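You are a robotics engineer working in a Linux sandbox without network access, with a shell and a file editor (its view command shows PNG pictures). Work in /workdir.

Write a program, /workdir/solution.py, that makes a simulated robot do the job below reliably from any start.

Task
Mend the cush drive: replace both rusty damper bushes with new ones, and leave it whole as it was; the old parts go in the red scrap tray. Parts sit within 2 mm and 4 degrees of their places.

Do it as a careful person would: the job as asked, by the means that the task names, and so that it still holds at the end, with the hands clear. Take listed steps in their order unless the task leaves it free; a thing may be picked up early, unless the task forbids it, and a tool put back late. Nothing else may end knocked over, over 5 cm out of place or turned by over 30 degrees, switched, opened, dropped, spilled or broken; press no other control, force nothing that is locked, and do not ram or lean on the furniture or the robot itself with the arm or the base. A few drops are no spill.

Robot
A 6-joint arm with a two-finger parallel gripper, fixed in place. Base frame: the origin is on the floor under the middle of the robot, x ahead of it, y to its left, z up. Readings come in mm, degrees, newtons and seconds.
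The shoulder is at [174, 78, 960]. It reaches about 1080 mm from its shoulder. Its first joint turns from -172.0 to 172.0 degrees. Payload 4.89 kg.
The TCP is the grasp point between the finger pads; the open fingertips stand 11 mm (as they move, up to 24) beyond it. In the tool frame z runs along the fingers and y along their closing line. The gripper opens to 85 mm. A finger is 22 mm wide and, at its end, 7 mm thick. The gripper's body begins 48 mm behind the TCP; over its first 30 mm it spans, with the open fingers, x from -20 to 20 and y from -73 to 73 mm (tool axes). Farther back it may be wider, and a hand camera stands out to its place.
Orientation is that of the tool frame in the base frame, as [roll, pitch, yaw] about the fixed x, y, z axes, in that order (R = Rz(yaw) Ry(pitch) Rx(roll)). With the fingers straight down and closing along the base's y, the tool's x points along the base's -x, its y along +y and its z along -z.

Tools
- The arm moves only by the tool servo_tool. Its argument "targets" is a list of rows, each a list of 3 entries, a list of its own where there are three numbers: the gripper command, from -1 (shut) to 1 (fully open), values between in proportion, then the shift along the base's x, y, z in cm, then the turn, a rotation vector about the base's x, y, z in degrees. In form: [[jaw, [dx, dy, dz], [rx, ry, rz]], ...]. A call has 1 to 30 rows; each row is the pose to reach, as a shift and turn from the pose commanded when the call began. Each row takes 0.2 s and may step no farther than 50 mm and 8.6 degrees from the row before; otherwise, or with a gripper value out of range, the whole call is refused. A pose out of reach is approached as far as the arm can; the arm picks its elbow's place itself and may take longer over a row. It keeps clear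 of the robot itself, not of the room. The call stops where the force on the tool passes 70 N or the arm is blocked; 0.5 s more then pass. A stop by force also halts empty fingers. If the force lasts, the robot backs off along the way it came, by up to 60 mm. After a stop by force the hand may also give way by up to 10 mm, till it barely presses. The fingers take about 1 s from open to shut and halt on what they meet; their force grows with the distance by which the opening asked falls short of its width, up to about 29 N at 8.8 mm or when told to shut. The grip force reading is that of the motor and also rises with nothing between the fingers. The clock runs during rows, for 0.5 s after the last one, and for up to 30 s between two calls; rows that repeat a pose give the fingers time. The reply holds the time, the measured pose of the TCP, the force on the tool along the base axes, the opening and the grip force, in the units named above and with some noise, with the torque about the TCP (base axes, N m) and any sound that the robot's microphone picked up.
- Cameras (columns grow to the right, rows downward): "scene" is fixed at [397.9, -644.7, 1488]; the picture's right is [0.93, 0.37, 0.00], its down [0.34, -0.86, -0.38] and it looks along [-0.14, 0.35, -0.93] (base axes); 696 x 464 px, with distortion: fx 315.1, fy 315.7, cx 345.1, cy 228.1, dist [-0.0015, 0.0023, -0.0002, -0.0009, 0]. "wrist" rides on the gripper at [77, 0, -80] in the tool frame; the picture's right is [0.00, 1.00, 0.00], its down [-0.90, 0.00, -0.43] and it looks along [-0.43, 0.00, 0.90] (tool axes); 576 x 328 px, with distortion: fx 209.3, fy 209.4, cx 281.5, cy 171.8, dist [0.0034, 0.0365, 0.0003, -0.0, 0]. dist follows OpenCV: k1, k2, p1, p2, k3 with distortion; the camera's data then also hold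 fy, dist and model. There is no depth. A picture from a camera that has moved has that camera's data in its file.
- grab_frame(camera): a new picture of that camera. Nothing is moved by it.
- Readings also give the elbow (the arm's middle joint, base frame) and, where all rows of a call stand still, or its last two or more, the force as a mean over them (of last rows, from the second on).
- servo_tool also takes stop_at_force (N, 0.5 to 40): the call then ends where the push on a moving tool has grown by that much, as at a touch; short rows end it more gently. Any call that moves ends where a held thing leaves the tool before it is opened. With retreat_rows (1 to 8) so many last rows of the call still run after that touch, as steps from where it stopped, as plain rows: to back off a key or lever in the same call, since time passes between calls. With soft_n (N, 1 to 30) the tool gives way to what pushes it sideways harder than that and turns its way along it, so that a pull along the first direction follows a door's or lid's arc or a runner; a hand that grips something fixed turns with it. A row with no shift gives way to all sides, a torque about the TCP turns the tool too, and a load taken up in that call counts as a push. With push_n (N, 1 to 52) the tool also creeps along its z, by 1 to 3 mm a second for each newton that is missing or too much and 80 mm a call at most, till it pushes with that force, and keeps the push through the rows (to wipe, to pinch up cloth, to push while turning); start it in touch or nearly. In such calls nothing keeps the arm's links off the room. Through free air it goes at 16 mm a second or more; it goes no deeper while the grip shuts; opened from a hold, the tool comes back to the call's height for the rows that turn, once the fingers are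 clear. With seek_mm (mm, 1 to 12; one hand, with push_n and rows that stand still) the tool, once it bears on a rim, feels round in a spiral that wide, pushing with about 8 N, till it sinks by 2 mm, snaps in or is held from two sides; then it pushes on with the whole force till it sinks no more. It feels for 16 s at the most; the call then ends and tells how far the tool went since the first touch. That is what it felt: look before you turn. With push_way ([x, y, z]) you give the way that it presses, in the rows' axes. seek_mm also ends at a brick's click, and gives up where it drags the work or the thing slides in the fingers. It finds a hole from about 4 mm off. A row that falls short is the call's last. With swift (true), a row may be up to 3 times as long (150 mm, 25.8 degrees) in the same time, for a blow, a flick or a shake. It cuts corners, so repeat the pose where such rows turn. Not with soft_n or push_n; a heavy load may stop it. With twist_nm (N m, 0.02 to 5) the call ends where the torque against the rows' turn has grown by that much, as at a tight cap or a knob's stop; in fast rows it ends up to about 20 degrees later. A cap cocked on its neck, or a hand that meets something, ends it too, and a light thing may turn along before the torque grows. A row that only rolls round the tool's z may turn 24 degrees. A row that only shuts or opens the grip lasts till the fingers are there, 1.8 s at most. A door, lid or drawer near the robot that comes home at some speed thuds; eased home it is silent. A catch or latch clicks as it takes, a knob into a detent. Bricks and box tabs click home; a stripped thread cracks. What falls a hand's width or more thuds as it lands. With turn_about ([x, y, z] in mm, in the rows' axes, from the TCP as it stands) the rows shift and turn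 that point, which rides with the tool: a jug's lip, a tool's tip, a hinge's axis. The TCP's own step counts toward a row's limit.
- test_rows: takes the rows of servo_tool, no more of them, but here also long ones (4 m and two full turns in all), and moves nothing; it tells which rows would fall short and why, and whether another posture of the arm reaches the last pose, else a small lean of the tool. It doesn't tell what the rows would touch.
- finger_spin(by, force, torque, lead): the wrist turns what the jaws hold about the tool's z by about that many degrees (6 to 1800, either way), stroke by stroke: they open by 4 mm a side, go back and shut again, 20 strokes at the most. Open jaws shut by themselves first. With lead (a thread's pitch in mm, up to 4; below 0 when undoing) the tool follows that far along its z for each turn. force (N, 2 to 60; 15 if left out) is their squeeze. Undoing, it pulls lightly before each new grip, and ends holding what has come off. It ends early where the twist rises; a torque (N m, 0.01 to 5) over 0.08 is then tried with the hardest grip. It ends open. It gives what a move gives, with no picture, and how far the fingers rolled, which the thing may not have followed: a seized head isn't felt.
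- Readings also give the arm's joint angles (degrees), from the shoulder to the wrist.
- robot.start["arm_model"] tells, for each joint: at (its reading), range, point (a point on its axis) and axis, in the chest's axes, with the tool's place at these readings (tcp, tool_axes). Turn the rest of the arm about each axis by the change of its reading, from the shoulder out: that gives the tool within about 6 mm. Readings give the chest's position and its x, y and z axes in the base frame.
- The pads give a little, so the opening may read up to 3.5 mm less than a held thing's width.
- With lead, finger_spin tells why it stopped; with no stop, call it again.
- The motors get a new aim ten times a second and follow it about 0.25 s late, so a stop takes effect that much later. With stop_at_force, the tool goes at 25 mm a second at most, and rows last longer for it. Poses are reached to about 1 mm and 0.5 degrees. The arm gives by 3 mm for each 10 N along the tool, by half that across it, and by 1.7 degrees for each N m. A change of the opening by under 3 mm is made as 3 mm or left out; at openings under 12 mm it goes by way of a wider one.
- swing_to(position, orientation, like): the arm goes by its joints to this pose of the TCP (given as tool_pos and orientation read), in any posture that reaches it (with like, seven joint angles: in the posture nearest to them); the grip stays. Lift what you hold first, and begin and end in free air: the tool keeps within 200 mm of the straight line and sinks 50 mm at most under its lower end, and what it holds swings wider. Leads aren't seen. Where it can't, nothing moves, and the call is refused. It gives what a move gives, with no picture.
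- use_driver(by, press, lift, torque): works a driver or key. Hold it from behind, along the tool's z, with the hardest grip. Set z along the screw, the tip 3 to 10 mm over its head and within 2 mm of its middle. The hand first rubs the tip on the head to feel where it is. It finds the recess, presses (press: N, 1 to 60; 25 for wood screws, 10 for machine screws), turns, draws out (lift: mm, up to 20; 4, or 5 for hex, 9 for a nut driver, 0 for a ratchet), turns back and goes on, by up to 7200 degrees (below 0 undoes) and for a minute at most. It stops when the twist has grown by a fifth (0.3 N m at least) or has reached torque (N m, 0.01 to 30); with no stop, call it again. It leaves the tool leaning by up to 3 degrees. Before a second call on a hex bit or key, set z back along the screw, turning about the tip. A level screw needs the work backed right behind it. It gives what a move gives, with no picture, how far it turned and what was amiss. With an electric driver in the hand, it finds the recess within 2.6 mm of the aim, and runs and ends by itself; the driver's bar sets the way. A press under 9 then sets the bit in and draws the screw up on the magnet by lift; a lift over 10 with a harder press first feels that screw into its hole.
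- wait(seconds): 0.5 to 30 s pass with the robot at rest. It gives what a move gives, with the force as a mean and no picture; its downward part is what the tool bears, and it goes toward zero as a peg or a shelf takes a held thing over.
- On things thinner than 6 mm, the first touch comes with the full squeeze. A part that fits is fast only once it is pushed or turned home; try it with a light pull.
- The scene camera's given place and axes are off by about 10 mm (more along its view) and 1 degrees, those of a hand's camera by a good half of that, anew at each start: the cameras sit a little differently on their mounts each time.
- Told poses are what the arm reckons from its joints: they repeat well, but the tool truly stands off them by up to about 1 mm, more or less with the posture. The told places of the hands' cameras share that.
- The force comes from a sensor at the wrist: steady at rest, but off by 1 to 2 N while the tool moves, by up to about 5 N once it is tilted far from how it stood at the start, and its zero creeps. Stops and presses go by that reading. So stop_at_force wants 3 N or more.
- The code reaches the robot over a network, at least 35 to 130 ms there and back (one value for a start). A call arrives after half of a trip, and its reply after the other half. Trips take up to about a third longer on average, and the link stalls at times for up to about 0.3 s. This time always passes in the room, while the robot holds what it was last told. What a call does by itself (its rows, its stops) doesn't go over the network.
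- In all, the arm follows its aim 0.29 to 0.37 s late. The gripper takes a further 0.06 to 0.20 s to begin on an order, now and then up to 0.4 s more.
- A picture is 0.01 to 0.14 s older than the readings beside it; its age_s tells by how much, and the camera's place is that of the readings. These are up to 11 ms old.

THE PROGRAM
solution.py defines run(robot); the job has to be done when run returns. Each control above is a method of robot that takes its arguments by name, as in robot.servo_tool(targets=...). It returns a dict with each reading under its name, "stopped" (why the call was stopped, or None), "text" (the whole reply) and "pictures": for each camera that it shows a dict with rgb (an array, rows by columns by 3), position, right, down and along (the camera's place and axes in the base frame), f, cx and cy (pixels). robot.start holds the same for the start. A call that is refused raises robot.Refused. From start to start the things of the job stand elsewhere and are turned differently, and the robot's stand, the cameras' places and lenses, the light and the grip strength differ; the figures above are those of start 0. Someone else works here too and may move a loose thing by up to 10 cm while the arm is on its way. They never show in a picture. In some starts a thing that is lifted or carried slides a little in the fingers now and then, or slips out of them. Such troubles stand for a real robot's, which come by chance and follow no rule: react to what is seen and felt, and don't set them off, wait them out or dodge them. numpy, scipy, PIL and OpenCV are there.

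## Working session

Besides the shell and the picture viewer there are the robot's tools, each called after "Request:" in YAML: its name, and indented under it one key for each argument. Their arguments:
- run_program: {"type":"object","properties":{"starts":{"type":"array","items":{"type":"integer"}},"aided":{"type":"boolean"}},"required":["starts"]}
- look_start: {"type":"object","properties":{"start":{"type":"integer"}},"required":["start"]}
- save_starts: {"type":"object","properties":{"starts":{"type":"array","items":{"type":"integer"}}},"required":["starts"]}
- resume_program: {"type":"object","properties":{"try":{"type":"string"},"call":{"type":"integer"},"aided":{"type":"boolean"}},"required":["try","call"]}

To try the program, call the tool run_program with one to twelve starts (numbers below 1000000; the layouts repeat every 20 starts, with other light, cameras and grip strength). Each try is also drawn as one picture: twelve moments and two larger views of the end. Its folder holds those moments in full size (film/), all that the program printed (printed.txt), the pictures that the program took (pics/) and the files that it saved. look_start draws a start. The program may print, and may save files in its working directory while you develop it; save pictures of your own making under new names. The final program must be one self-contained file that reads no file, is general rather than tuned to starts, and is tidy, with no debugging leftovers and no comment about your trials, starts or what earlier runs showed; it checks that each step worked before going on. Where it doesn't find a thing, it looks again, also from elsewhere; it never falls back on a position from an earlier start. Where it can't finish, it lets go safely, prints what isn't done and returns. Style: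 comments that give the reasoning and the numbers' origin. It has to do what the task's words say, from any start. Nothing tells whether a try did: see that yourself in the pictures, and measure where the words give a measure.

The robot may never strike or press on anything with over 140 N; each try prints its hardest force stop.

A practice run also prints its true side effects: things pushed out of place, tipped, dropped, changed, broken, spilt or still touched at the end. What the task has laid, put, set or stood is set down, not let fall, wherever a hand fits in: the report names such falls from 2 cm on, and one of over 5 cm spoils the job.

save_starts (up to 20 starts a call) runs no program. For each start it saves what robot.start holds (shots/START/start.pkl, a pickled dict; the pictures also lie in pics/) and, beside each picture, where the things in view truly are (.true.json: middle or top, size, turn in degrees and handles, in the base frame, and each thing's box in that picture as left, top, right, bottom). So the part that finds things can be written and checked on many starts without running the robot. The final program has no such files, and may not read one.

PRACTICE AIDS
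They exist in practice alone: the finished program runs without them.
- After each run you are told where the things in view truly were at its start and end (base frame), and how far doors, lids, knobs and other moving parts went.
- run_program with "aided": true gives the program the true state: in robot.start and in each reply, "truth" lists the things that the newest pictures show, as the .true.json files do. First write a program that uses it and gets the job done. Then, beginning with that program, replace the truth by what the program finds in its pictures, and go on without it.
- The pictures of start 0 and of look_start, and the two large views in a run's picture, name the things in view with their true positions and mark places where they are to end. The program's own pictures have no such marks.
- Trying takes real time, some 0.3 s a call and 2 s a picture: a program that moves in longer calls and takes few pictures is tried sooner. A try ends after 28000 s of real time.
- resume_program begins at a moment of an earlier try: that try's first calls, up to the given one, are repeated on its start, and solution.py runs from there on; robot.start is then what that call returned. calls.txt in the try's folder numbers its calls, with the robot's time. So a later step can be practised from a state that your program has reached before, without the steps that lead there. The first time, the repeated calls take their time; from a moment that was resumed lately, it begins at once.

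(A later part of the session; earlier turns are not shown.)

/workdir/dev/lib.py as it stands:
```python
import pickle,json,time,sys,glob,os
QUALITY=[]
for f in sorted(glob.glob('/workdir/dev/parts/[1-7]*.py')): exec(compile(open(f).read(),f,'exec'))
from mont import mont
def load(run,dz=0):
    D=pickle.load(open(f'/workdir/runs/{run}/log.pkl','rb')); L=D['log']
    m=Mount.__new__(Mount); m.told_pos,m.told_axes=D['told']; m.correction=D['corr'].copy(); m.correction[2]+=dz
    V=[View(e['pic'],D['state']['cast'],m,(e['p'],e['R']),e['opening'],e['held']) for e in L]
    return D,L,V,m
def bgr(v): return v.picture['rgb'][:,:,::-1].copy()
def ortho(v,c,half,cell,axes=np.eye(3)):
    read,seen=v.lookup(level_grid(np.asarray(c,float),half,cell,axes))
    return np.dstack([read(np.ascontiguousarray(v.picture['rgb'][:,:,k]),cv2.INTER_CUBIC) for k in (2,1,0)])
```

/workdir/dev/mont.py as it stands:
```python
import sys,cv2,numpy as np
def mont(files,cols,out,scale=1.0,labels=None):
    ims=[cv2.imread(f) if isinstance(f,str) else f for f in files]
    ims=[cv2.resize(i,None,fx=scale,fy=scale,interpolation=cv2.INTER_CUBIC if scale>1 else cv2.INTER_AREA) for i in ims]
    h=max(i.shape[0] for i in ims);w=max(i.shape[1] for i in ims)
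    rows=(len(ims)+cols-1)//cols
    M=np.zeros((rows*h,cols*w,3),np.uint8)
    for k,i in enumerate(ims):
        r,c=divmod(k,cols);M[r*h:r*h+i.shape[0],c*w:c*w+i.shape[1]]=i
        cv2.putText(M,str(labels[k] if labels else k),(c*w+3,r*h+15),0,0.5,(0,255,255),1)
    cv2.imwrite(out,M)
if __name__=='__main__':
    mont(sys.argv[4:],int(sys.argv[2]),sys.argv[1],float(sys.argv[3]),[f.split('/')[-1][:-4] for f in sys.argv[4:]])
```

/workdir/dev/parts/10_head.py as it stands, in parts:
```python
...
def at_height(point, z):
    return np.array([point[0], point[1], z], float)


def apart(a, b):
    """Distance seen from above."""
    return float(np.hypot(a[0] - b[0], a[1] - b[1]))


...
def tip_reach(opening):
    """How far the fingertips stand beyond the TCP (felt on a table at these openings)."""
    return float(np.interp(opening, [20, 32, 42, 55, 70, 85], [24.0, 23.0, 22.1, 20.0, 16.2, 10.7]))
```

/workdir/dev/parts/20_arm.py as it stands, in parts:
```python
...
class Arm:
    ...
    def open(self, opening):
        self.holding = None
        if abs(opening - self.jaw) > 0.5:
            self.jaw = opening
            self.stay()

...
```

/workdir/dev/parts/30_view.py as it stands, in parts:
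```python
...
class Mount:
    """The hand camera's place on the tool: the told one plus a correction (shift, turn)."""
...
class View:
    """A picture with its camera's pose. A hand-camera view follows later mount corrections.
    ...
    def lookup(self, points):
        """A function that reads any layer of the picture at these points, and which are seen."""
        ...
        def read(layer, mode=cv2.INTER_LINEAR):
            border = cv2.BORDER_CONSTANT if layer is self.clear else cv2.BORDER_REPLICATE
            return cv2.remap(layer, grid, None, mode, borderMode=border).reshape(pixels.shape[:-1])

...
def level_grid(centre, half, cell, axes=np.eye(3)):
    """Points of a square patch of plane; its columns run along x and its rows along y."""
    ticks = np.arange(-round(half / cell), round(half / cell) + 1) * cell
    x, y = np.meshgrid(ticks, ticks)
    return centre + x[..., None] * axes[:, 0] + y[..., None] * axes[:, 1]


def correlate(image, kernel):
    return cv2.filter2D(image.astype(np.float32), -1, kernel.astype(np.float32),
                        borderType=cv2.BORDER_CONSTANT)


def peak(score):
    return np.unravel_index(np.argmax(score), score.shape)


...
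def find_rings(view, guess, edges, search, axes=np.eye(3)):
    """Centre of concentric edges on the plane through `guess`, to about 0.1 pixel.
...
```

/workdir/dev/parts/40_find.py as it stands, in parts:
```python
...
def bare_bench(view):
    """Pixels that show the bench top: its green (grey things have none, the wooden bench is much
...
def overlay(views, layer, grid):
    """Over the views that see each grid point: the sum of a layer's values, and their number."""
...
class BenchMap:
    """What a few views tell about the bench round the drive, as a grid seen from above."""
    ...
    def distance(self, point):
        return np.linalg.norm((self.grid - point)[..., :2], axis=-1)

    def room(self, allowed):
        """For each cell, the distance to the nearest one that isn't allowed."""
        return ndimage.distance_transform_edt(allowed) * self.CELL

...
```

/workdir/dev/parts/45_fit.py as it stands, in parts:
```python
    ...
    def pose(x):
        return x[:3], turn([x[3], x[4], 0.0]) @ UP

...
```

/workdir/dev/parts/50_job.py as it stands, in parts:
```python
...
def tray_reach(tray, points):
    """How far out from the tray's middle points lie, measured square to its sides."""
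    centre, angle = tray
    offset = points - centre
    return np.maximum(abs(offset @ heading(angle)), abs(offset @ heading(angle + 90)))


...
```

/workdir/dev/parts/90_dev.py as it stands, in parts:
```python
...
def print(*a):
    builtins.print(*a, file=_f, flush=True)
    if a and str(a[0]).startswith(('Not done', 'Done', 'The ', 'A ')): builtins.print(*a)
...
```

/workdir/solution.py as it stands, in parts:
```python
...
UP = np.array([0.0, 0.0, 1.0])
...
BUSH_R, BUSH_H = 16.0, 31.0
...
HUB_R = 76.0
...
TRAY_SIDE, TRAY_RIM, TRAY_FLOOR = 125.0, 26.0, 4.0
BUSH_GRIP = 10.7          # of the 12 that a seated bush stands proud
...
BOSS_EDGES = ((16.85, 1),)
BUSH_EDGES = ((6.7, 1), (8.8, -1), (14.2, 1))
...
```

```bash
cd /workdir && tail -8 runs/012_start20/dev.txt | cut -c1-300; echo; cat runs/013_start20/printed.txt | cut -c1-900 | head -40; echo; tail -14 runs/012_start26/dev.txt | cut -c1-260; cat dev/t7.py dev/t8.py dev/t9.py; python3 - <<'E'
import pickle
D=pickle.load(open('/workdir/runs/012_start26/log.pkl','rb'))
for i,e in enumerate(D['log'][-8:]):
    print(e['tag'],[t for t in e['truth'] if 'carrier' in t['name']])
E
```

```text
 55 look_down_on n=1  p=[3.9, -558.4, 1029.2] o=[-179.9, 0.0, 84.0] F=[0.3, -0.2, 0.4] w=85.3  
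[view 19 look_down_on call 56]
 57 aftermath n=10  p=[0.1, -598.6, 954.7] o=[-179.9, -0.2, 14.3] F=[0.2, 0.0, 0.2] w=85.3  
[view 20 aftermath call 58]
 59 aftermath n=20  p=[-0.6, -598.8, 954.7] o=[179.8, -0.2, 154.4] F=[0.5, -0.5, 0.2] w=85.3  
[view 21 aftermath call 60]
 61 aftermath n=11  p=[-0.6, -598.7, 954.6] o=[179.9, -0.2, 83.9] F=[0.1, -0.3, 0.0] w=85.3  
[view 22 aftermath call 62]

[0.2, -598.4, 933.3] [-108.5, 19.4, 0.0, 98.9, 118.3, 90.2, -18.6] [21.9, -135.9, 1361.0]
would fall short: row 1, 2, 3 (row 1: the arm would meet the robot's body; short by 13.0 mm and 0.0 degrees; no clear posture reaches the last pose from here; it does with the tool turned by [0.0, 30.0, 0.0] degrees about the base axes)
every row is in reach
would fall short: row 3 (row 3: the arm would meet the robot's body; short by 33.0 mm and 0.0 degrees; no clear posture reaches the last pose from here; it does with the tool turned by [0.0, 15.0, 0.0] degrees about the base axes)
['stopped', 'text', 'would fall short', 'pictures']
clock: 73.7
tool_pos: [-0.8, -598.5, 933.3]
orientation: [-179.8, 0.0, 90.1]
contact_force: [0.4, -0.8, -5.3]
wrist_torque: [0.13, 0.06, -0.01]
opening: 42.0
grip_force: 34.3
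joint angles: [-108.6, 19.4, 0.0, 98.9, 118.3, 90.2, -18.7]
elbow: [21.9, -135.9, 1361.0]
out of reach, approached as far as the arm can: row 1 (row 1: the arm would meet the robot's body; short by 13.0 mm and 0.0 degrees)
joints allow a turn about the tool's z of: [190.0, -150.0]
chest position: [-0.0, -0.5, 960.1]
chest axes: [[1.0, 0.0, 0.0], [0.0, 1.0, 0.0001], [0.0, -0.0001, 1.0]]

 148 open n=1  p=[400.5, 600.5, 799.8] o=[-180.0, 0.1, -135.3] F=[0.1, 0.5, 0.2] w=60.5  
Not done: GiveUp('no grip')
 149 open n=1  p=[400.5, 600.5, 799.8] o=[-180.0, 0.1, -135.3] F=[0.1, 0.2, 0.0] w=85.1  
 150 aftermath n=5  p=[400.5, 600.5, 799.8] o=[-180.0, 0.1, -135.3] F=[0.0, 0.3, -0.4] w=85.1  
 151 aftermath n=16  p=[400.1, 599.9, 1027.9] o=[-180.0, 0.1, -135.3] F=[-0.1, 0.2, -0.2] w=85.1  
 152 look_down_on n=3  p=[380.9, 565.1, 1028.5] o=[-180.0, 0.2, -119.7] F=[0.0, 0.9, 0.1] w=85.1  
   q [(0.85, 1.0, [0.05])]
[view 43 look_down_on call 153]
 154 aftermath n=10  p=[400.3, 599.7, 954.3] o=[-179.9, 0.1, 170.6] F=[-0.2, 0.3, 0.1] w=85.1  
[view 44 aftermath call 155]
 156 aftermath n=20  p=[400.3, 599.7, 953.8] o=[-179.9, 0.0, -49.5] F=[-0.4, 0.5, 0.4] w=85.1  
[view 45 aftermath call 157]
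 158 aftermath n=11  p=[400.3, 600.3, 953.6] o=[-179.8, -0.1, -119.5] F=[-0.1, 0.1, 0.5] w=85.1  
[view 46 aftermath call 159]
import sys; sys.path.insert(0,'/workdir/dev')
from lib import *
np.set_printoptions(linewidth=250,precision=1,suppress=True)
ims=[];lab=[]
for run in ('010_start3','011_start14','009_start13','011_start12','010_start4'):
    D,L,V,m=load(run)
    for i,(e,v) in enumerate(zip(L,V)):
        if e['held']:
            t=[t for t in e['truth'] or [] if 'centre' in t and np.linalg.norm(np.array(t['centre'])-e['p'])<50 and ('carrier' in t['name'])==(e['held']>40)]
            t=sorted(t,key=lambda t:np.linalg.norm(np.array(t['centre'])-e['p']))[:1]
            if t: print(run,i,e['tag'],t[0]['name'],e['R'].T@(np.array(t[0]['centre'])-e['p']),'tilt',t[0]['tilt'],'yaw',round(wrap(t[0]['yaw']-bearing(e['R'][:,0]))), e['opening'])
            if (run,i) in [('010_start3',13),('010_start3',15),('011_start14',22),('011_start14',24),('009_start13',17),('009_start13',19)]:
                ims.append(bgr(v)[120:328,170:400]);lab.append(f'{run[4:]} {i}')
mont(ims,3,'/workdir/dev/a.png',2.2,lab)
import sys; sys.path.insert(0,'/workdir/dev')
from lib import *
D,L,V,m=load('012_start29'); S=D['state']; drive=S['drive']
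last=max(i for i,e in enumerate(L) if e['tag']=='measure_drive')
vs=[v for i,(v,e) in enumerate(zip(V,L)) if e['tag']=='look_down_on' and last<i<last+9]
ims=[];c=np.array([830,-202,768.])
for v in vs:
    ims.append(ortho(v,c,100,1.0))
for v in vs:
    read,seen=v.lookup(level_grid(c,100,1.0)); ims.append(cv2.cvtColor((read(bare_bench(v))*200*seen+55*seen).astype(np.uint8),cv2.COLOR_GRAY2BGR))
mont(ims,len(vs),'/workdir/dev/a.png',1.0)
import sys; sys.path.insert(0,'/workdir/dev')
from lib import *
ims=[];lab=[]
for run in ['014_start%d'%s for s in (41,43,45,51,52,57,58,59,42)]+['012_start23','012_start24','012_start35']:
    D,L,V,m=load(run); drive=D['state']['drive']
    ims.append(bgr(V[-1])[:300,80:500]); lab.append(run[4:])
mont(ims,4,'/workdir/dev/a.png',1.0,lab)
fit [{'name': 'sprocket carrier', 'centre': [401.0, 599.0, 767.0], 'size': [152.0, 152.0, 54.0], 'yaw': -45.0, 'tilt': 0, 'foot_top_z': [740.0, 794.0]}]
inspect [{'name': 'sprocket carrier', 'centre': [401.0, 599.0, 767.0], 'size': [152.0, 152.0, 54.0], 'yaw': -45.0, 'tilt': 0, 'foot_top_z': [740.0, 794.0]}]
find_carrier [{'name': 'sprocket carrier', 'centre': [401.0, 599.0, 767.0], 'size': [152.0, 152.0, 54.0], 'yaw': -45.0, 'tilt': 0, 'foot_top_z': [740.0, 794.0]}]
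find_carrier [{'name': 'sprocket carrier', 'centre': [401.0, 599.0, 767.0], 'size': [152.0, 152.0, 54.0], 'yaw': -45.0, 'tilt': 0, 'foot_top_z': [740.0, 794.0]}]
look_down_on [{'name': 'sprocket carrier', 'centre': [349.0, 548.0, 767.0], 'size': [152.0, 152.0, 54.0], 'yaw': -46.0, 'tilt': 0, 'foot_top_z': [740.0, 794.0]}]
aftermath [{'name': 'sprocket carrier', 'centre': [349.0, 548.0, 767.0], 'size': [152.0, 152.0, 54.0], 'yaw': -46.0, 'tilt': 0, 'foot_top_z': [740.0, 794.0]}]
aftermath [{'name': 'sprocket carrier', 'centre': [349.0, 548.0, 767.0], 'size': [152.0, 152.0, 54.0], 'yaw': -46.0, 'tilt': 0, 'foot_top_z': [740.0, 794.0]}]
aftermath [{'name': 'sprocket carrier', 'centre': [349.0, 548.0, 767.0], 'size': [152.0, 152.0, 54.0], 'yaw': -46.0, 'tilt': 0, 'foot_top_z': [740.0, 794.0]}]
```

```bash
cd /workdir && cat > dev/t13.py <<'E'
import sys; sys.path.insert(0,'/workdir/dev')
from lib import *
np.set_printoptions(linewidth=250,precision=1,suppress=True)
ims=[]
for run in ('010_start3','011_start14','009_start13','011_start12','010_start4','011_start17','011_start18'):
    D,L,V,m=load(run); S=D['state']; out=[]
    for i,(e,v) in enumerate(zip(L,V)):
        if e['held'] and not L[i-1]['held'] and e['tag']!='scrap':
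            v=View(e['pic'],S['cast'],m,(e['p'],e['R']),e['opening'],None)
            big=e['held']>40
            top=e['p']-UP*(4 if big else tip_reach(32)-BUSH_GRIP)
            QUALITY.clear()
            r=find_rings(v,top,BOSS_EDGES if big else BUSH_EDGES,8)
            out.append(f"{'C' if big else 'b'} {None if r is None else (e['R'].T@(r[0]-top))[:2]} {QUALITY[0][:2]}")
            if len(ims)<4: ims.append(bgr(v)[120:328,170:400])
    print(run,*out)
mont(ims,4,'/workdir/dev/a.png',1.5)
E
python3 dev/t13.py
cat > dev/t14.py <<'E'
import sys; sys.path.insert(0,'/workdir/dev')
from lib import *
import itertools
out={}
for r in sorted(glob.glob('/workdir/runs/009_*')+glob.glob('/workdir/runs/01[0124]_*')):
    run=os.path.basename(r)
    D,L,V,m=load(run); S=D['state']
    if S['drive'] is None or S['tray'] is None: continue
    last=max(i for i,e in enumerate(L) if e['tag']=='measure_drive')
    idx=list(itertools.takewhile(lambda i:L[i]['tag']=='look_down_on',range(last+1,len(L))))
    true={tuple(t['centre']) for i in idx for t in L[i]['truth'] if t['name'].startswith('damper bush') and t['centre'][2]<760}
    out[run]=dict(log=[L[i] for i in idx],state=S,told=D['told'],corr=D['corr'],true=sorted(true))
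    print(run,len(idx),len(true),end='; ')
pickle.dump(out,open('/workdir/dev/surveys.pkl','wb'))
E
python3 dev/t14.py
```

```text
010_start3 C [-0.1 -0.3] (0.72, 0.71) b [-0.1 -0.1] (0.67, 0.86) b [ 0.1 -0.1] (0.7, 0.76) C [ 0.  -0.2] (0.71, 0.71)
011_start14 C [0.1 0.1] (0.71, 0.71) b [0.7 0.2] (0.68, 0.75) b [-0.4  0.2] (0.69, 0.8) C [-0.4  0.1] (0.71, 0.71)
009_start13 C [ 0.  -0.1] (0.72, 0.71) b [ 0.3 -0.2] (0.69, 0.74) b [ 0.5 -0.1] (0.7, 0.84) C [ 0.5 -0.2] (0.71, 0.71)
011_start12 C [-0.2 -0.1] (0.72, 0.71) b [-0.3 -0.1] (0.69, 0.77) b [-0.4 -0. ] (0.69, 0.82) C [-0.2 -0.1] (0.72, 0.71)
010_start4 C [0.5 0. ] (0.74, 0.73) b [0.9 0.1] (0.68, 0.77)
011_start17 C [-0.6  0. ] (0.74, 0.73) b [ 0.4 -0.1] (0.66, 0.68) b [-0.3  0. ] (0.68, 0.69) C [0. 0.] (0.74, 0.71)
011_start18 C [0.6 0.2] (0.71, 0.69) b [0.2 0.1] (0.7, 0.68) b [-0.8  0.1] (0.68, 0.76) C [-0.1  0.2] (0.71, 0.69)
009_start10 3 2; 009_start13 3 2; 009_start16 5 2; 009_start2 3 2; 010_start0 3 2; 010_start1 3 2; 010_start3 3 2; 010_start4 3 2; 010_start5 3 2; 010_start6 3 2; 010_start7 3 2; 011_start11 3 2; 011_start12 3 2; 011_start14 5 2; 011_start15 3 2; 011_start17 5 2; 011_start18 3 2; 011_start19 3 2; 011_start9 3 2; 012_start20 7 2; 012_start21 7 2; 012_start23 7 2; 012_start24 7 2; 012_start25 7 2; 012_start26 7 2; 012_start27 6 2; 012_start28 6 2; 012_start29 7 2; 012_start31 7 2; 012_start32 7 2; 012_start35 7 2; 014_start41 7 2; 014_start42 7 2; 014_start43 7 2; 014_start45 7 2; 014_start50 6 2; 014_start51 7 2; 014_start52 7 2; 014_start53 7 2; 014_start54 7 2; 014_start57 7 2; 014_start58 7 2; 014_start59 7 2; 
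```

View /workdir/dev/a.png

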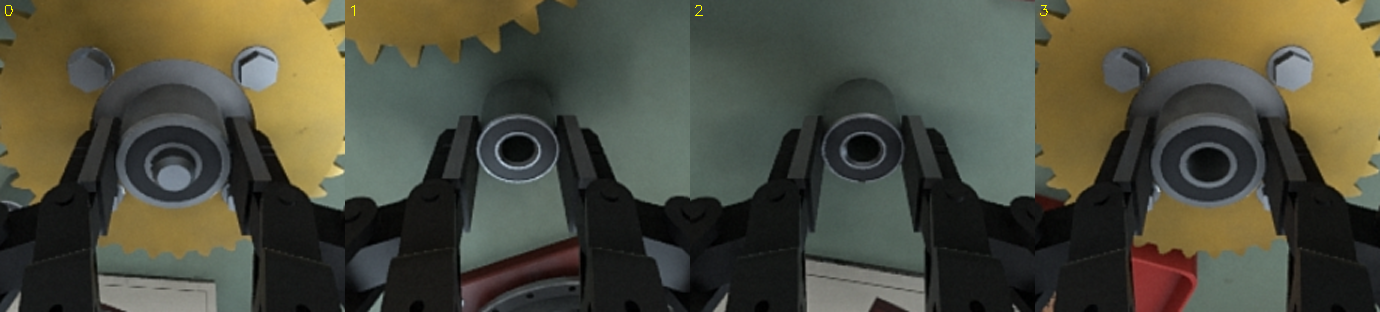

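```bash
cd /workdir && cat > dev/t15.py <<'E'
import sys; sys.path.insert(0,'/workdir/dev')
from lib import *
np.set_printoptions(linewidth=250,precision=2,suppress=True)
S=pickle.load(open('/workdir/dev/surveys.pkl','rb'))
def neutral_dark(view):
    green = (view.yellow - view.red) / 2
    warm = (view.yellow + view.red) / 2
    return ((green < 0.075) & (green > -0.08) & (abs(warm) < 0.15)).astype(np.float32)
def small(self, known):
    radius = np.linalg.norm(level_grid(np.zeros(3), 45, self.CELL), axis=-1)
    core, ring = radius < 14, (radius > 26) & (radius < 44)
    rest = self.top & ~known
    solid=1.0
    for h in (4,BUSH_H-3):
        total, count = overlay(self.views, bare_bench, self.grid + h * UP)
        solid = np.minimum(solid,(count - total) / np.maximum(count, 1))
    score = correlate(solid, core / core.sum()) - 1.5*correlate(rest & ~self.free, ring) / np.maximum(correlate(rest, ring), 1)
    score[(self.room(rest) < 9) | (correlate(self.free & rest, ring / ring.sum()) < 0.3)] = 0.0
    score -= np.maximum(self.distance(self.drive) - 350, 0) / 1000
    places = []
    while score.max() > 0.4 and len(places) < 12:
        places.append((self.grid[peak(score)],score.max()))
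        score[self.distance(places[-1][0]) < 30] = 0.0
    return places
for run,D in S.items():
    st=D['state']; m=Mount.__new__(Mount); m.told_pos,m.told_axes=D['told']; m.correction=D['corr']
    V=[View(e['pic'],st['cast'],m,(e['p'],e['R']),e['opening'],e['held']) for e in D['log']]
    B=BenchMap(V,st['drive'])
    known=(tray_reach(st['tray'],B.grid)<TRAY_SIDE/2+6)|(tray_reach((st['drive'],st['pins']+45),B.grid)<HUB_R+4)
    P=small(B,known)
    print(run[4:].replace('start',''),' '.join(('*%.2f(%d)'%(s,min(apart(p,t) for t in D['true'])) if min(apart(p,t) for t in D['true'])<15 else '%.2f'%s) for p,s in P[:6]),len(P))
E
python3 dev/t15.py
```

```text
10 *0.99(0) *0.75(2) 0.57 0.56 0.54 0.53 12
13 *1.00(2) *0.81(2) 0.62 0.62 0.58 0.54 12
16 *1.00(3) *0.85(0) 0.68 0.65 0.64 0.62 12
2 *1.00(1) *0.83(2) 0.65 0.56 0.54 0.53 12
0 *1.00(0) *0.99(1) 0.62 0.60 0.59 0.56 12
1 *1.00(1) *0.98(2) 0.58 0.57 0.56 0.53 12
3 *1.00(1) *1.00(1) 0.64 0.58 0.58 0.57 12
4 *0.99(4) *0.99(1) 0.60 0.55 0.54 0.53 12
5 *0.99(1) *0.98(1) 0.63 0.60 0.53 0.52 12
6 *1.00(1) *0.71(5) 0.57 0.55 0.54 0.52 12
7 *1.00(0) *1.00(1) 0.62 0.60 0.59 0.59 12
11 *1.00(1) *0.73(2) 0.64 0.61 0.61 0.60 12
12 *1.00(0) *0.94(0) 0.62 0.62 0.58 0.57 12
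14 *0.99(2) *0.90(1) 0.67 0.63 0.63 0.63 12
15 *1.00(2) *0.93(1) 0.70 0.57 0.53 0.53 12
17 *1.00(0) *0.80(2) 0.69 0.63 0.62 0.59 12
18 *1.00(1) *0.92(1) 0.56 0.56 0.55 0.55 12
19 *0.97(3) *0.90(2) 0.60 0.56 0.54 0.52 12
9 *0.93(1) *0.61(4) 0.59 0.57 0.54 0.54 12
20 *1.00(0) *1.00(2) 0.85 0.78 0.75 0.73 12
21 *1.00(2) *0.93(6) 0.76 0.73 0.67 0.66 12
23 *1.00(1) *0.96(0) 0.69 0.67 0.65 0.62 12
24 *0.99(0) *0.96(2) 0.72 0.71 0.68 0.67 12
25 *0.97(1) *0.96(1) 0.79 0.74 0.73 0.65 12
26 *1.00(1) *0.76(3) 0.73 0.71 0.67 0.63 12
27 *1.00(0) *0.98(1) 0.89 0.83 0.78 0.72 12
28 *0.98(1) *0.95(1) 0.84 0.78 0.76 0.70 12
29 *0.89(1) 0.77 *0.77(2) 0.72 0.70 0.70 12
31 *0.94(2) *0.78(4) 0.71 0.69 0.68 0.66 12
32 *1.00(0) *0.99(0) 0.68 0.67 0.66 0.63 12
35 *1.00(1) *1.00(2) 0.78 0.75 0.67 0.64 12
41 *1.00(2) *0.92(3) 0.73 0.67 0.63 0.61 12
42 *1.00(2) *0.92(1) 0.71 0.66 0.64 0.62 12
43 *1.00(2) *0.96(2) 0.75 0.73 0.67 0.67 12
45 *0.99(1) *0.99(1) 0.81 0.77 0.73 0.65 12
50 0.95 *0.94(0) *0.86(1) 0.77 0.74 0.59 12
51 *0.93(2) *0.82(5) 0.75 0.71 0.69 0.69 12
52 *1.00(0) *1.00(0) 0.66 0.66 0.66 0.63 12
53 *1.00(2) *0.87(2) 0.80 0.79 0.70 0.67 12
54 *1.00(2) *0.99(1) 0.80 0.70 0.70 0.69 12
57 *1.00(0) *0.98(2) 0.75 0.75 0.71 0.65 12
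58 *1.00(1) *0.97(1) 0.64 0.63 0.61 0.56 12
59 *0.93(2) *0.92(2) 0.72 0.72 0.69 0.66 12
```

```bash
cd /workdir && python3 - <<'E'
import re
s=open('dev/t15.py').read()
s=s[:s.index("    print(run[4:]")]
s+='''    g=B.grid+(BUSH_H-3)*UP
    def mean(layer,grid=g):
        t,c=overlay(V,layer,grid); return t/np.maximum(c,1),c
    light,cnt=mean(lambda v:v.light-np.median(v.light[bare_bench(v)>0])); green=mean(lambda v:(v.yellow-v.red)/2)[0]; warm=mean(lambda v:(v.yellow+v.red)/2)[0]
    for p,sc in P[:6]:
        c=B.distance(p)<12
        ROWS.append((min(apart(p,t) for t in D['true'])<15,sc,light[c].mean(),green[c].mean(),warm[c].mean(),cnt[c].mean(),apart(p,st['drive'])))
R=np.array(ROWS,float)
for t in (1,0):
    print(t); print(np.percentile(R[R[:,0]==t][:,1:],[0,5,25,50,75,95,100],axis=0))
F=R[(R[:,0]==0)&(R[:,2]<-0.3)&(abs(R[:,4])<0.1)&(R[:,3]<0.08)]; print(F[np.argsort(-F[:,1])][:15],len(F))
'''
s=s.replace("for run,D in S.items():","ROWS=[]\nfor run,D in S.items():")
open('dev/t16.py','w').write(s)
E
python3 dev/t16.py
```

```text
1
[[  0.61  -0.8   -0.    -0.08   1.96 129.03]
 [  0.76  -0.75  -0.    -0.06   2.   132.14]
 [  0.93  -0.67   0.01  -0.04   3.   174.  ]
 [  0.99  -0.62   0.01  -0.02   3.98 233.  ]
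 [  1.    -0.57   0.01  -0.02   4.64 304.43]
 [  1.    -0.49   0.02   0.01   6.   407.32]
 [  1.    -0.37   0.04   0.04   6.93 454.75]]
0
[[  0.52  -1.29  -0.28  -0.05   1.    87.  ]
 [  0.53  -0.17   0.     0.01   1.    87.46]
 [  0.59   0.01   0.03   0.06   2.    94.15]
 [  0.65   0.07   0.05   0.1    3.97 206.32]
 [  0.71   0.18   0.11   0.2    5.57 351.14]
 [  0.79   0.34   0.18   0.28   6.   521.54]
 [  0.95   0.7    0.21   0.39   7.   619.11]]
[[  0.     0.62  -1.28   0.02   0.03   2.62 530.76]] 1
```

```bash
cd /workdir && python3 - <<'E'
s=open('dev/t15.py').read()
a=s.index("def neutral_dark"); b=s.index("for run,D in S.items()")
s=s[:a]+'''def dark_grey(view):
    bare = bare_bench(view) > 0
    bench = np.median(view.light[bare]) if bare.any() else view.light.mean()
    grey = (abs(view.yellow - view.red) < 0.16) & (abs(view.yellow + view.red) < 0.3)
    return (np.clip((bench - view.light) / 0.4, 0.0, 1.0) * grey).astype(np.float32)
def small(self, known):
    radius = np.linalg.norm(level_grid(np.zeros(3), 45, self.CELL), axis=-1)
    core, ring = radius < 14, (radius > 26) & (radius < 44)
    rest = self.top & ~known
    total, count = overlay(self.views, dark_grey, self.grid + (BUSH_H - 3) * UP)
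    dark = total / np.maximum(count, 1)
    score = correlate(dark, core / core.sum()) - correlate(dark * rest, ring) / np.maximum(correlate(rest, ring), 1)
    score[(self.room(rest) < 6) | (correlate(self.free & rest, ring / ring.sum()) < 0.2)] = 0.0
    places = []
    while score.max() > 0.25 and len(places) < 12:
        places.append((self.grid[peak(score)],score.max()))
        score[self.distance(places[-1][0]) < 30] = 0.0
    return places
'''+s[b:]
s=s.replace("len(P))","'|',end=' ')")
open('dev/t15.py','w').write(s)
E
python3 dev/t15.py
```

```text
10 *0.94(1) *0.82(0) 0.79 0.74 0.72 0.64 | 13 *0.98(0) *0.96(1) 0.72 0.68 0.64 0.63 | 16 *0.84(4) 0.66 0.63 0.61 0.59 0.59 | 2 *0.95(3) 0.87 *0.77(2) 0.75 0.66 0.59 | 0 *0.92(0) *0.63(2) 0.53 0.52 0.52 0.49 | 1 *0.97(1) *0.95(0) 0.57 0.57 0.55 0.53 | 3 *0.87(1) 0.77 *0.59(1) 0.52 0.51 0.44 | 4 *0.98(1) *0.93(1) 0.72 0.67 0.66 0.66 | 5 *0.93(1) *0.93(1) 0.65 0.61 0.56 0.54 | 6 *0.96(1) 0.77 0.69 *0.65(1) 0.62 0.58 | 7 *0.95(1) 0.77 0.71 0.61 0.61 *0.55(2) | 11 *0.98(0) *0.95(1) 0.53 0.49 0.39 0.38 | 12 *0.96(0) *0.95(0) 0.73 0.64 0.64 0.61 | 14 *0.84(1) 0.82 0.67 0.67 0.66 *0.66(2) | 15 *0.96(1) *0.93(2) 0.52 0.49 0.48 0.41 | 17 *0.80(2) 0.76 0.76 0.68 *0.67(0) 0.67 | 18 *0.96(1) *0.93(1) 0.81 0.78 0.78 0.67 | 19 *0.95(2) *0.93(2) 0.81 0.77 0.74 0.64 | 9 *0.97(1) *0.93(2) 0.73 0.62 0.59 0.56 | 20 *0.85(0) 0.76 0.75 *0.73(2) 0.71 0.71 | 21 *0.88(2) *0.86(1) 0.71 0.69 0.64 0.61 | 23 *0.83(0) 0.71 *0.66(2) 0.62 0.62 0.59 | 24 *0.95(2) *0.91(0) 0.80 0.74 0.63 0.62 | 25 *0.85(1) *0.81(1) 0.71 0.62 0.61 0.61 | 26 *0.99(2) *0.71(1) 0.69 0.63 0.60 0.59 | 27 *0.94(1) 0.70 0.70 0.70 0.68 *0.68(0) | 28 *0.82(2) 0.76 0.68 *0.68(2) 0.67 0.62 | 29 *0.95(1) *0.95(1) 0.74 0.72 0.65 0.63 | 31 *0.95(2) *0.94(2) 0.74 0.66 0.61 0.61 |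 32 *0.97(0) *0.88(0) 0.67 0.66 0.61 0.60 | 35 *0.96(2) *0.95(1) 0.66 0.61 0.60 0.54 | 41 *0.89(0) *0.84(1) 0.68 0.67 0.61 0.60 | 42 *0.92(2) *0.73(1) 0.67 0.65 0.57 0.57 | 43 *0.91(0) 0.79 *0.78(1) 0.74 0.64 0.63 | 45 *0.92(1) *0.78(1) 0.70 0.64 0.60 0.59 | 50 *0.96(1) 0.83 *0.83(0) 0.80 0.78 0.62 | 51 *0.95(1) *0.94(1) 0.70 0.68 0.64 0.63 | 52 *0.97(0) *0.88(0) 0.68 0.64 0.62 0.58 | 53 *0.95(1) *0.95(1) 0.71 0.71 0.70 0.67 | 54 *0.83(2) *0.83(2) 0.77 0.67 0.64 0.62 | 57 0.95 *0.87(0) 0.86 *0.85(2) 0.74 0.72 | 58 *0.90(1) *0.87(1) 0.77 0.64 0.64 0.55 | 59 *0.82(2) *0.79(1) 0.78 0.65 0.61 0.60 | 
```

```bash
cd /workdir && python3 - <<'E'
s=open('dev/t15.py').read()
a=s.index("    dark = total"); b=s.index("    score[(self.room")
s=s[:a]+'''    dark = correlate(total / np.maximum(count, 1), core / core.sum())
    total, count = overlay(self.views, bare_bench, self.grid + 4 * UP)
    solid = correlate((count - total) / np.maximum(count, 1), core / core.sum())
    crowded = correlate(rest & ~self.free, ring) / np.maximum(correlate(rest, ring), 1)
    score = np.minimum(dark / 0.7, solid) - crowded
'''+s[b:]
s=s.replace("P[:6]","P[:4]")
open('dev/t15.py','w').write(s)
E
python3 dev/t15.py
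```

```text
10 *1.00(3) *0.81(13) 0.67 0.56 | 13 *1.00(0) *0.87(2) 0.62 0.61 | 16 *0.85(2) 0.79 *0.75(3) 0.60 | 2 *1.00(1) 0.89 *0.87(5) 0.62 | 0 *1.00(0) *0.89(2) 0.71 0.64 | 1 *1.00(1) *0.98(2) 0.57 0.50 | 3 *1.00(3) *0.84(1) 0.60 0.57 | 4 *1.00(4) *0.99(4) 0.62 0.56 | 5 *1.00(7) *1.00(1) 0.55 0.43 | 6 *0.93(1) *0.82(5) 0.55 0.53 | 7 *1.00(2) 0.87 0.81 *0.78(2) | 11 *1.00(1) *0.80(5) 0.68 0.60 | 12 *1.00(3) *0.94(3) 0.51 0.49 | 14 *0.94(2) *0.90(1) 0.87 0.57 | 15 *1.00(2) *0.93(1) 0.56 0.53 | 17 *0.96(0) *0.88(5) 0.81 0.79 | 18 *1.00(1) *0.93(2) 0.67 0.63 | 19 *0.99(7) *0.90(2) 0.76 0.66 | 9 *0.96(10) 0.86 *0.74(4) 0.56 | 20 *1.00(0) *1.00(2) 0.89 0.84 | 21 *1.00(2) *0.94(6) 0.49 0.49 | 23 *0.97(3) *0.94(2) 0.71 0.71 | 24 *0.99(0) *0.96(2) 0.89 0.74 | 25 *0.98(2) *0.96(2) 0.62 0.51 | 26 *1.00(1) *0.87(3) 0.84 0.77 | 27 *0.99(1) *0.97(0) 0.82 0.64 | 28 *0.98(3) *0.95(1) 0.58 0.55 | 29 *0.89(1) *0.88(5) 0.71 0.69 | 31 *0.95(3) *0.84(4) 0.49 0.49 | 32 *1.00(3) *0.99(4) 0.50 0.50 | 35 *1.00(2) *1.00(2) 0.49 0.48 | 41 *1.00(2) *0.93(3) 0.49 0.48 | 42 *0.99(1) *0.96(1) 0.84 0.62 | 43 *1.00(1) *0.96(2) 0.49 0.48 | 45 *0.99(3) *0.99(1) 0.62 0.51 | 50 *0.94(0) *0.91(1) 0.56 0.52 | 51 *0.94(5) *0.87(5) 0.64 0.62 | 52 *1.00(0) *1.00(0) 0.56 0.50 | 53 *1.00(2) *0.93(2) 0.59 0.54 | 54 *1.00(2) *0.99(1) 0.69 0.68 | 57 *1.00(0) *0.98(2) 0.72 0.72 | 58 *1.00(1) *0.97(1) 0.70 0.69 | 59 *0.94(5) *0.92(2) 0.64 0.64 | 
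```

```bash
cd /workdir && python3 - <<'E'
s=open('dev/t15.py').read()
a=s.index("    total, count = overlay(self.views, dark_grey"); b=s.index("    score[(self.room")
s=s[:a]+'''    def mean(layer, height):
        total, count = overlay(self.views, layer, self.grid + height * UP)
        return correlate(total, core) / np.maximum(correlate(count, core), 1)
    solid = 1 - np.maximum(mean(bare_bench, 4), mean(bare_bench, BUSH_H - 3))
    crowded = correlate(rest & ~self.free, ring) / np.maximum(correlate(rest, ring), 1)
    dark = mean(dark_grey, BUSH_H - 3)
    score = (solid - 1.5 * crowded) * (dark > 0.45)
'''+s[b:]
s=s.replace("print(run[4:]","for p,sc in P[:3]:\n        if sc>0.7 and min(apart(p,t) for t in D['true'])>15: ims.append(ortho(min(V,key=lambda v:apart(v.pose()[0],p)),p+28*UP,70,0.7)); lab.append(run[9:]+' %.2f'%sc)\n    print(run[4:]")
s=s.replace("for run,D in S.items():","ims=[];lab=[]\nfor run,D in S.items():")+"mont(ims,7,'/workdir/dev/a.png',1.0,lab)\n"
open('dev/t15.py','w').write(s)
E
python3 dev/t15.py
```

```text
10 *0.99(3) *0.80(2) 0.54 0.41 | 13 *1.00(2) *0.87(2) 0.62 0.60 | 16 *1.00(2) *0.85(2) 0.76 0.43 | 2 *1.00(1) 0.89 *0.87(5) 0.79 | 0 *1.00(0) *0.99(1) 0.80 0.57 | 1 *1.00(1) *0.98(2) 0.56 0.43 | 3 *1.00(1) *1.00(1) 0.56 0.38 | 4 *0.99(4) *0.99(4) 0.56 0.50 | 5 *1.00(1) *0.98(1) 0.56 0.40 | 6 *1.00(1) *0.81(6) 0.59 0.40 | 7 *1.00(0) *1.00(2) 0.80 0.80 | 11 *1.00(1) 0.85 *0.80(5) 0.42 | 12 *1.00(0) *0.94(4) 0.71 0.51 | 14 *0.99(2) *0.90(1) 0.87 0.53 | 15 *1.00(2) *0.93(1) 0.42 0.40 | 17 *1.00(0) *0.86(5) 0.79 0.77 | 18 *1.00(1) *0.93(2) 0.69 0.67 | 19 *0.97(3) *0.90(2) 0.81 0.76 | 9 *0.94(4) 0.89 *0.73(4) 0.55 | 20 *1.00(0) *1.00(2) 0.88 0.81 | 21 *1.00(2) *0.93(6) 0.40 0.36 | 23 *1.00(1) *0.97(3) 0.84 0.79 | 24 *0.99(0) *0.96(2) 0.78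 0.78 | 25 *0.98(2) *0.96(2) 0.48 0.44 | 26 *1.00(1) 0.87 *0.87(3) 0.80 | 27 *1.00(0) *0.99(1) 0.82 0.75 | 28 *0.98(3) *0.95(4) 0.77 0.57 | 29 *0.90(1) *0.88(5) 0.77 0.73 | 31 *0.95(3) *0.84(4) 0.48 0.46 | 32 *1.00(0) *0.99(4) 0.48 0.46 | 35 *1.00(2) *1.00(2) 0.41 0.33 | 41 *1.00(2) *0.92(3) 0.40 0.34 | 42 *1.00(2) *0.96(1) 0.82 0.81 | 43 *1.00(2) *0.96(2) 0.33 0.32 | 45 *0.99(1) *0.99(1) 0.64 0.47 | 50 *0.94(0) *0.91(1) 0.44 0.36 | 51 *0.94(3) *0.87(5) 0.67 0.67 | 52 *1.00(0) *1.00(0) 0.50 0.44 | 53 *1.00(2) *0.93(2) 0.44 0.38 | 54 *1.00(2) *0.98(1) 0.81 0.79 | 57 *1.00(0) *0.98(2) 0.79 0.69 | 58 *1.00(1) *0.97(1) 0.83 0.74 | 59 *0.94(5) *0.92(2) 0.76 0.74 | 
```

View /workdir/dev/a.png

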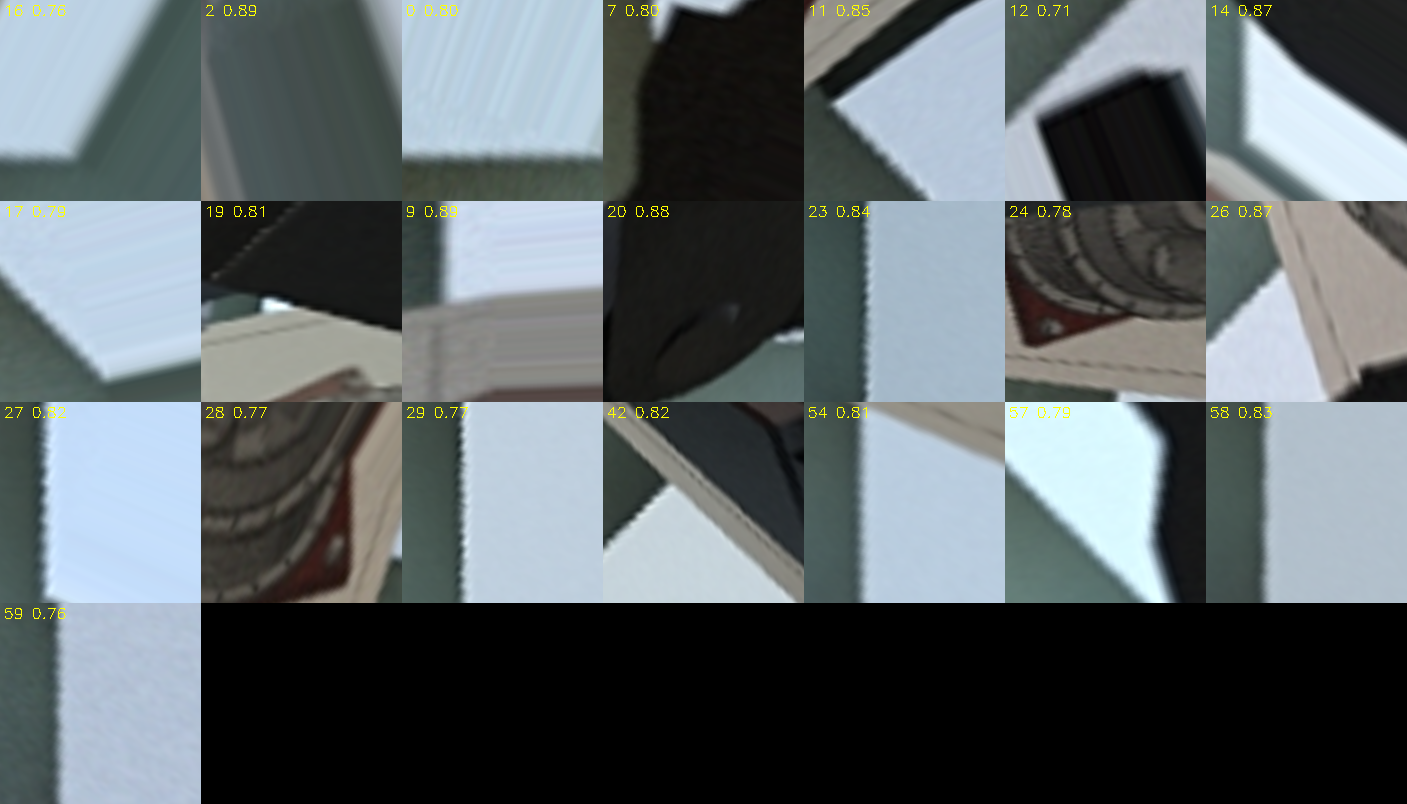

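```bash
cd /workdir && python3 - <<'E'
s=open('dev/t15.py').read()
a=s.index("    crowded = "); b=s.index("    places = []")
s=s[:a]+'''    alone = correlate(self.free & rest, ring) / np.maximum(correlate(~known, ring), 1)
    score = solid * np.minimum(alone + 0.2, 1.0) * (mean(dark_grey, BUSH_H - 3) > 0.45) * rest
'''+s[b:]
s=s.replace("sc>0.7","sc>0.55").replace("mont(ims,7","if ims: mont(ims,7")
open('dev/t15.py','w').write(s)
E
python3 dev/t15.py
```

```text
10 *0.99(3) 0.81 *0.80(2) 0.77 | 13 *1.00(2) *0.87(2) 0.77 0.74 | 16 *1.00(2) *0.85(2) 0.82 0.74 | 2 *1.00(2) 0.98 *0.91(3) 0.83 | 0 *1.00(0) *0.99(1) 0.73 0.64 | 1 *1.00(1) *0.98(2) 0.82 0.62 | 3 *1.00(1) *1.00(1) 0.78 0.61 | 4 *1.00(1) *1.00(1) 0.79 0.76 | 5 *1.00(1) *1.00(1) 0.80 0.70 | 6 *1.00(1) *0.81(6) 0.80 0.69 | 7 *1.00(0) *1.00(2) 0.84 0.78 | 11 *1.00(1) 0.81 *0.80(5) 0.66 | 12 *1.00(0) *0.95(3) 0.78 0.76 | 14 *0.99(2) *0.90(1) 0.82 0.75 | 15 *1.00(2) *0.93(1) 0.79 0.62 | 17 *1.00(0) *0.92(5) 0.82 0.80 | 18 *1.00(1) *0.93(2) 0.80 0.70 | 19 *1.00(2) *0.91(5) 0.79 0.75 | 9 *1.00(1) 0.83 0.77 *0.74(4) | 20 *1.00(0) *1.00(2) 0.83 0.75 | 21 *1.00(2) *0.93(6) 0.80 0.76 | 23 *1.00(1) *0.97(3) 0.81 0.78 | 24 *0.99(0) *0.96(2) 0.84 0.80 | 25 *0.98(2) *0.96(1) 0.85 0.82 | 26 *1.00(1) *0.87(3) 0.82 0.81 | 27 *1.00(0) *0.99(1) 0.83 0.76 | 28 *0.98(3) *0.95(4) 0.82 0.82 | 29 *0.90(1) *0.88(5) 0.81 0.77 | 31 *0.95(3) 0.85 *0.84(4) 0.84 | 32 *1.00(0) *0.99(4) 0.84 0.83 | 35 *1.00(2) *1.00(2) 0.81 0.75 | 41 *1.00(2) *0.92(3) 0.80 0.76 | 42 *1.00(2) *0.96(1) 0.85 0.80 | 43 *1.00(2) *0.96(2) 0.75 0.71 | 45 *0.99(1) *0.99(1) 0.84 0.83 | 50 *0.94(0) *0.91(1) 0.83 0.77 | 51 0.98 *0.94(3) *0.87(5) 0.84 | 52 *1.00(0) *1.00(0) 0.86 0.83 | 53 *1.00(2) *0.93(2) 0.83 0.78 | 54 *1.00(2) *0.98(1) 0.83 0.77 | 57 *1.00(0) *0.98(2)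 0.85 0.84 | 58 *1.00(1) *0.97(1) 0.80 0.77 | 59 *0.94(5) *0.92(2) 0.83 0.76 | 
```

```bash
cd /workdir && python3 - <<'E'
s=open('dev/t15.py').read()
a=s.index("    for p,sc in P[:3]")
s=s[:a]+'''    for p,sc in P:
        QUALITY.clear(); top=p+BUSH_H*UP
        for v in V:
            if v.lookup(top[None,None])[1].all(): find_rings(v,top,BUSH_EDGES,10)
        best=max([q[0] for q in QUALITY]+[0])
        ROWS.append((min(apart(p,t) for t in D['true'])<15,sc,best,int(run.split('start')[1])))
R=np.array(ROWS,float)
for t in (1,0):
    print(t,(R[:,0]==t).sum()); print(np.percentile(R[R[:,0]==t][:,1:3],[0,5,25,50,75,95,100],axis=0).T)
T=R[R[:,0]==1]; print(T[np.argsort(T[:,2])][:6])
'''
s=s.replace("ims=[];lab=[]","ROWS=[]")
open('dev/t16.py','w').write(s)
E
time python3 dev/t16.py
```

```text
1 86
[[0.74 0.84 0.93 0.99 1.   1.   1.  ]
 [0.36 0.55 0.64 0.68 0.72 0.75 0.79]]
0 430
[[0.27 0.54 0.62 0.64 0.75 0.83 0.98]
 [0.   0.04 0.12 0.15 0.18 0.22 0.27]]
[[ 1.    0.74  0.36  9.  ]
 [ 1.    1.    0.49  9.  ]
 [ 1.    1.    0.5   4.  ]
 [ 1.    0.95  0.5  31.  ]
 [ 1.    0.99  0.54 32.  ]
 [ 1.    1.    0.57  4.  ]]
real	0m35.541s
user	0m32.952s
sys	0m2.787s
```

```bash
cd /workdir && cat > dev/t17.py <<'E'
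import sys; sys.path.insert(0,'/workdir/dev')
from lib import *
np.set_printoptions(linewidth=250,precision=2,suppress=True)
S=pickle.load(open('/workdir/dev/surveys.pkl','rb'))
def ring_scores(view, grid, edges):
    cell = np.linalg.norm(grid[0,1]-grid[0,0])
    read, seen = view.lookup(grid)
    dy, dx = np.gradient(np.log(cv2.GaussianBlur(read(view.grey), (0, 0), 0.5/cell) + 8.0), cell)
    weight = seen / (np.hypot(dx, dy) + 0.06)
    x, y, _ = np.moveaxis(level_grid(np.zeros(3), edges[-1][0] + 2.0, cell), -1, 0)
    radius = np.hypot(x, y) + 1e-6
    kernel = sum(sign * np.exp(-(radius - r) ** 2 / 0.5) for r, sign in edges)
    kernel /= abs(kernel).sum() * radius
    return correlate(dx * weight, kernel * x) + correlate(dy * weight, kernel * y)
ims=[];lab=[]
for run,D in S.items():
    st=D['state']; m=Mount.__new__(Mount); m.told_pos,m.told_axes=D['told']; m.correction=D['corr']
    V=[View(e['pic'],st['cast'],m,(e['p'],e['R']),e['opening'],e['held']) for e in D['log']]
    t0=time.time(); found=[]
    for v in V:
        grid=level_grid(at_height(v.tool[0],st['drive'][2]+BUSH_H),300,0.75)
        sc=ring_scores(v,grid,BUSH_EDGES)
        while sc.max()>0.28:
            p=grid[peak(sc)]; found.append((sc.max(),p,v)); sc[np.linalg.norm(grid-p,axis=-1)<25]=0
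    found.sort(key=lambda f:-f[0]); P=[]
    for s,p,v in found:
        if all(apart(p,q)>25 for _,q,_ in P): P.append((s,p,v))
    for s,p,v in P:
        if s>0.36 and min(apart(p,t) for t in D['true'])>15: ims.append(ortho(v,p,35,0.5)); lab.append(run[9:]+' %.2f'%s)
    print(run[9:],' '.join(('*%.2f(%d)'%(s,min(apart(p,t) for t in D['true'])) if min(apart(p,t) for t in D['true'])<15 else '%.2f'%s) for s,p,v in P[:4]),'|',end=' ')
print(time.time()-t0)
if ims: mont(ims[:30],10,'/workdir/dev/a.png',1.0,lab)
E
python3 dev/t17.py
```

```text
10 *0.68(0) *0.56(0) | 13 *0.62(2) *0.55(1) | 16 *0.61(0) *0.57(1) 0.29 | 2 *0.57(0) *0.49(1) | 0 *0.67(1) *0.61(0) 0.31 | 1 *0.68(0) *0.65(0) | 3 *0.74(0) *0.67(1) 0.38 | 4 *0.57(1) *0.50(1) | 5 *0.73(1) *0.70(1) | 6 *0.69(1) *0.57(0) 0.35 | 7 *0.67(2) *0.66(1) 0.34 | 11 *0.69(1) *0.63(1) | 12 *0.71(0) *0.68(0) | 14 *0.70(1) *0.68(1) 0.34 | 15 *0.65(1) *0.61(0) | 17 *0.71(2) *0.68(1) 0.33 0.30 | 18 *0.72(1) *0.68(0) | 19 *0.71(2) *0.67(1) | 9 *0.49(1) | 20 *0.72(1) *0.69(0) 0.29 0.29 | 21 *0.67(0) *0.66(1) 0.34 | 23 *0.78(1) *0.71(0) 0.38 0.31 | 24 *0.76(1) *0.74(0) 0.36 | 25 *0.74(1) *0.71(0) 0.29 | 26 *0.73(1) *0.63(1) 0.39 0.29 | 27 *0.74(1) *0.73(1) 0.38 | 28 *0.73(1) *0.67(0) 0.38 0.31 | 29 *0.73(2) *0.70(0) 0.35 0.33 | 31 *0.50(0) *0.46(0) 0.29 0.28 | 32 *0.59(1) *0.52(0) | 35 *0.60(2) *0.57(0) 0.29 | 41 *0.65(0) *0.63(0) 0.35 | 42 *0.76(0) *0.72(1) 0.30 0.30 | 43 *0.73(1) *0.62(1) 0.33 | 45 *0.67(1) *0.61(0) | 50 *0.76(1) *0.69(0) 0.39 0.35 | 51 *0.68(1) *0.65(0) 0.33 0.32 | 52 *0.68(0) *0.62(0) 0.30 | 53 *0.71(0) *0.60(0) 0.34 0.28 | 54 *0.68(1) *0.68(1) 0.34 0.29 | 57 *0.68(1) *0.65(0) 0.30 0.28 | 58 *0.71(0) *0.65(1) 0.35 0.29 | 59 *0.66(2) *0.65(1) 0.30 0.29 | 0.9845693111419678
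```

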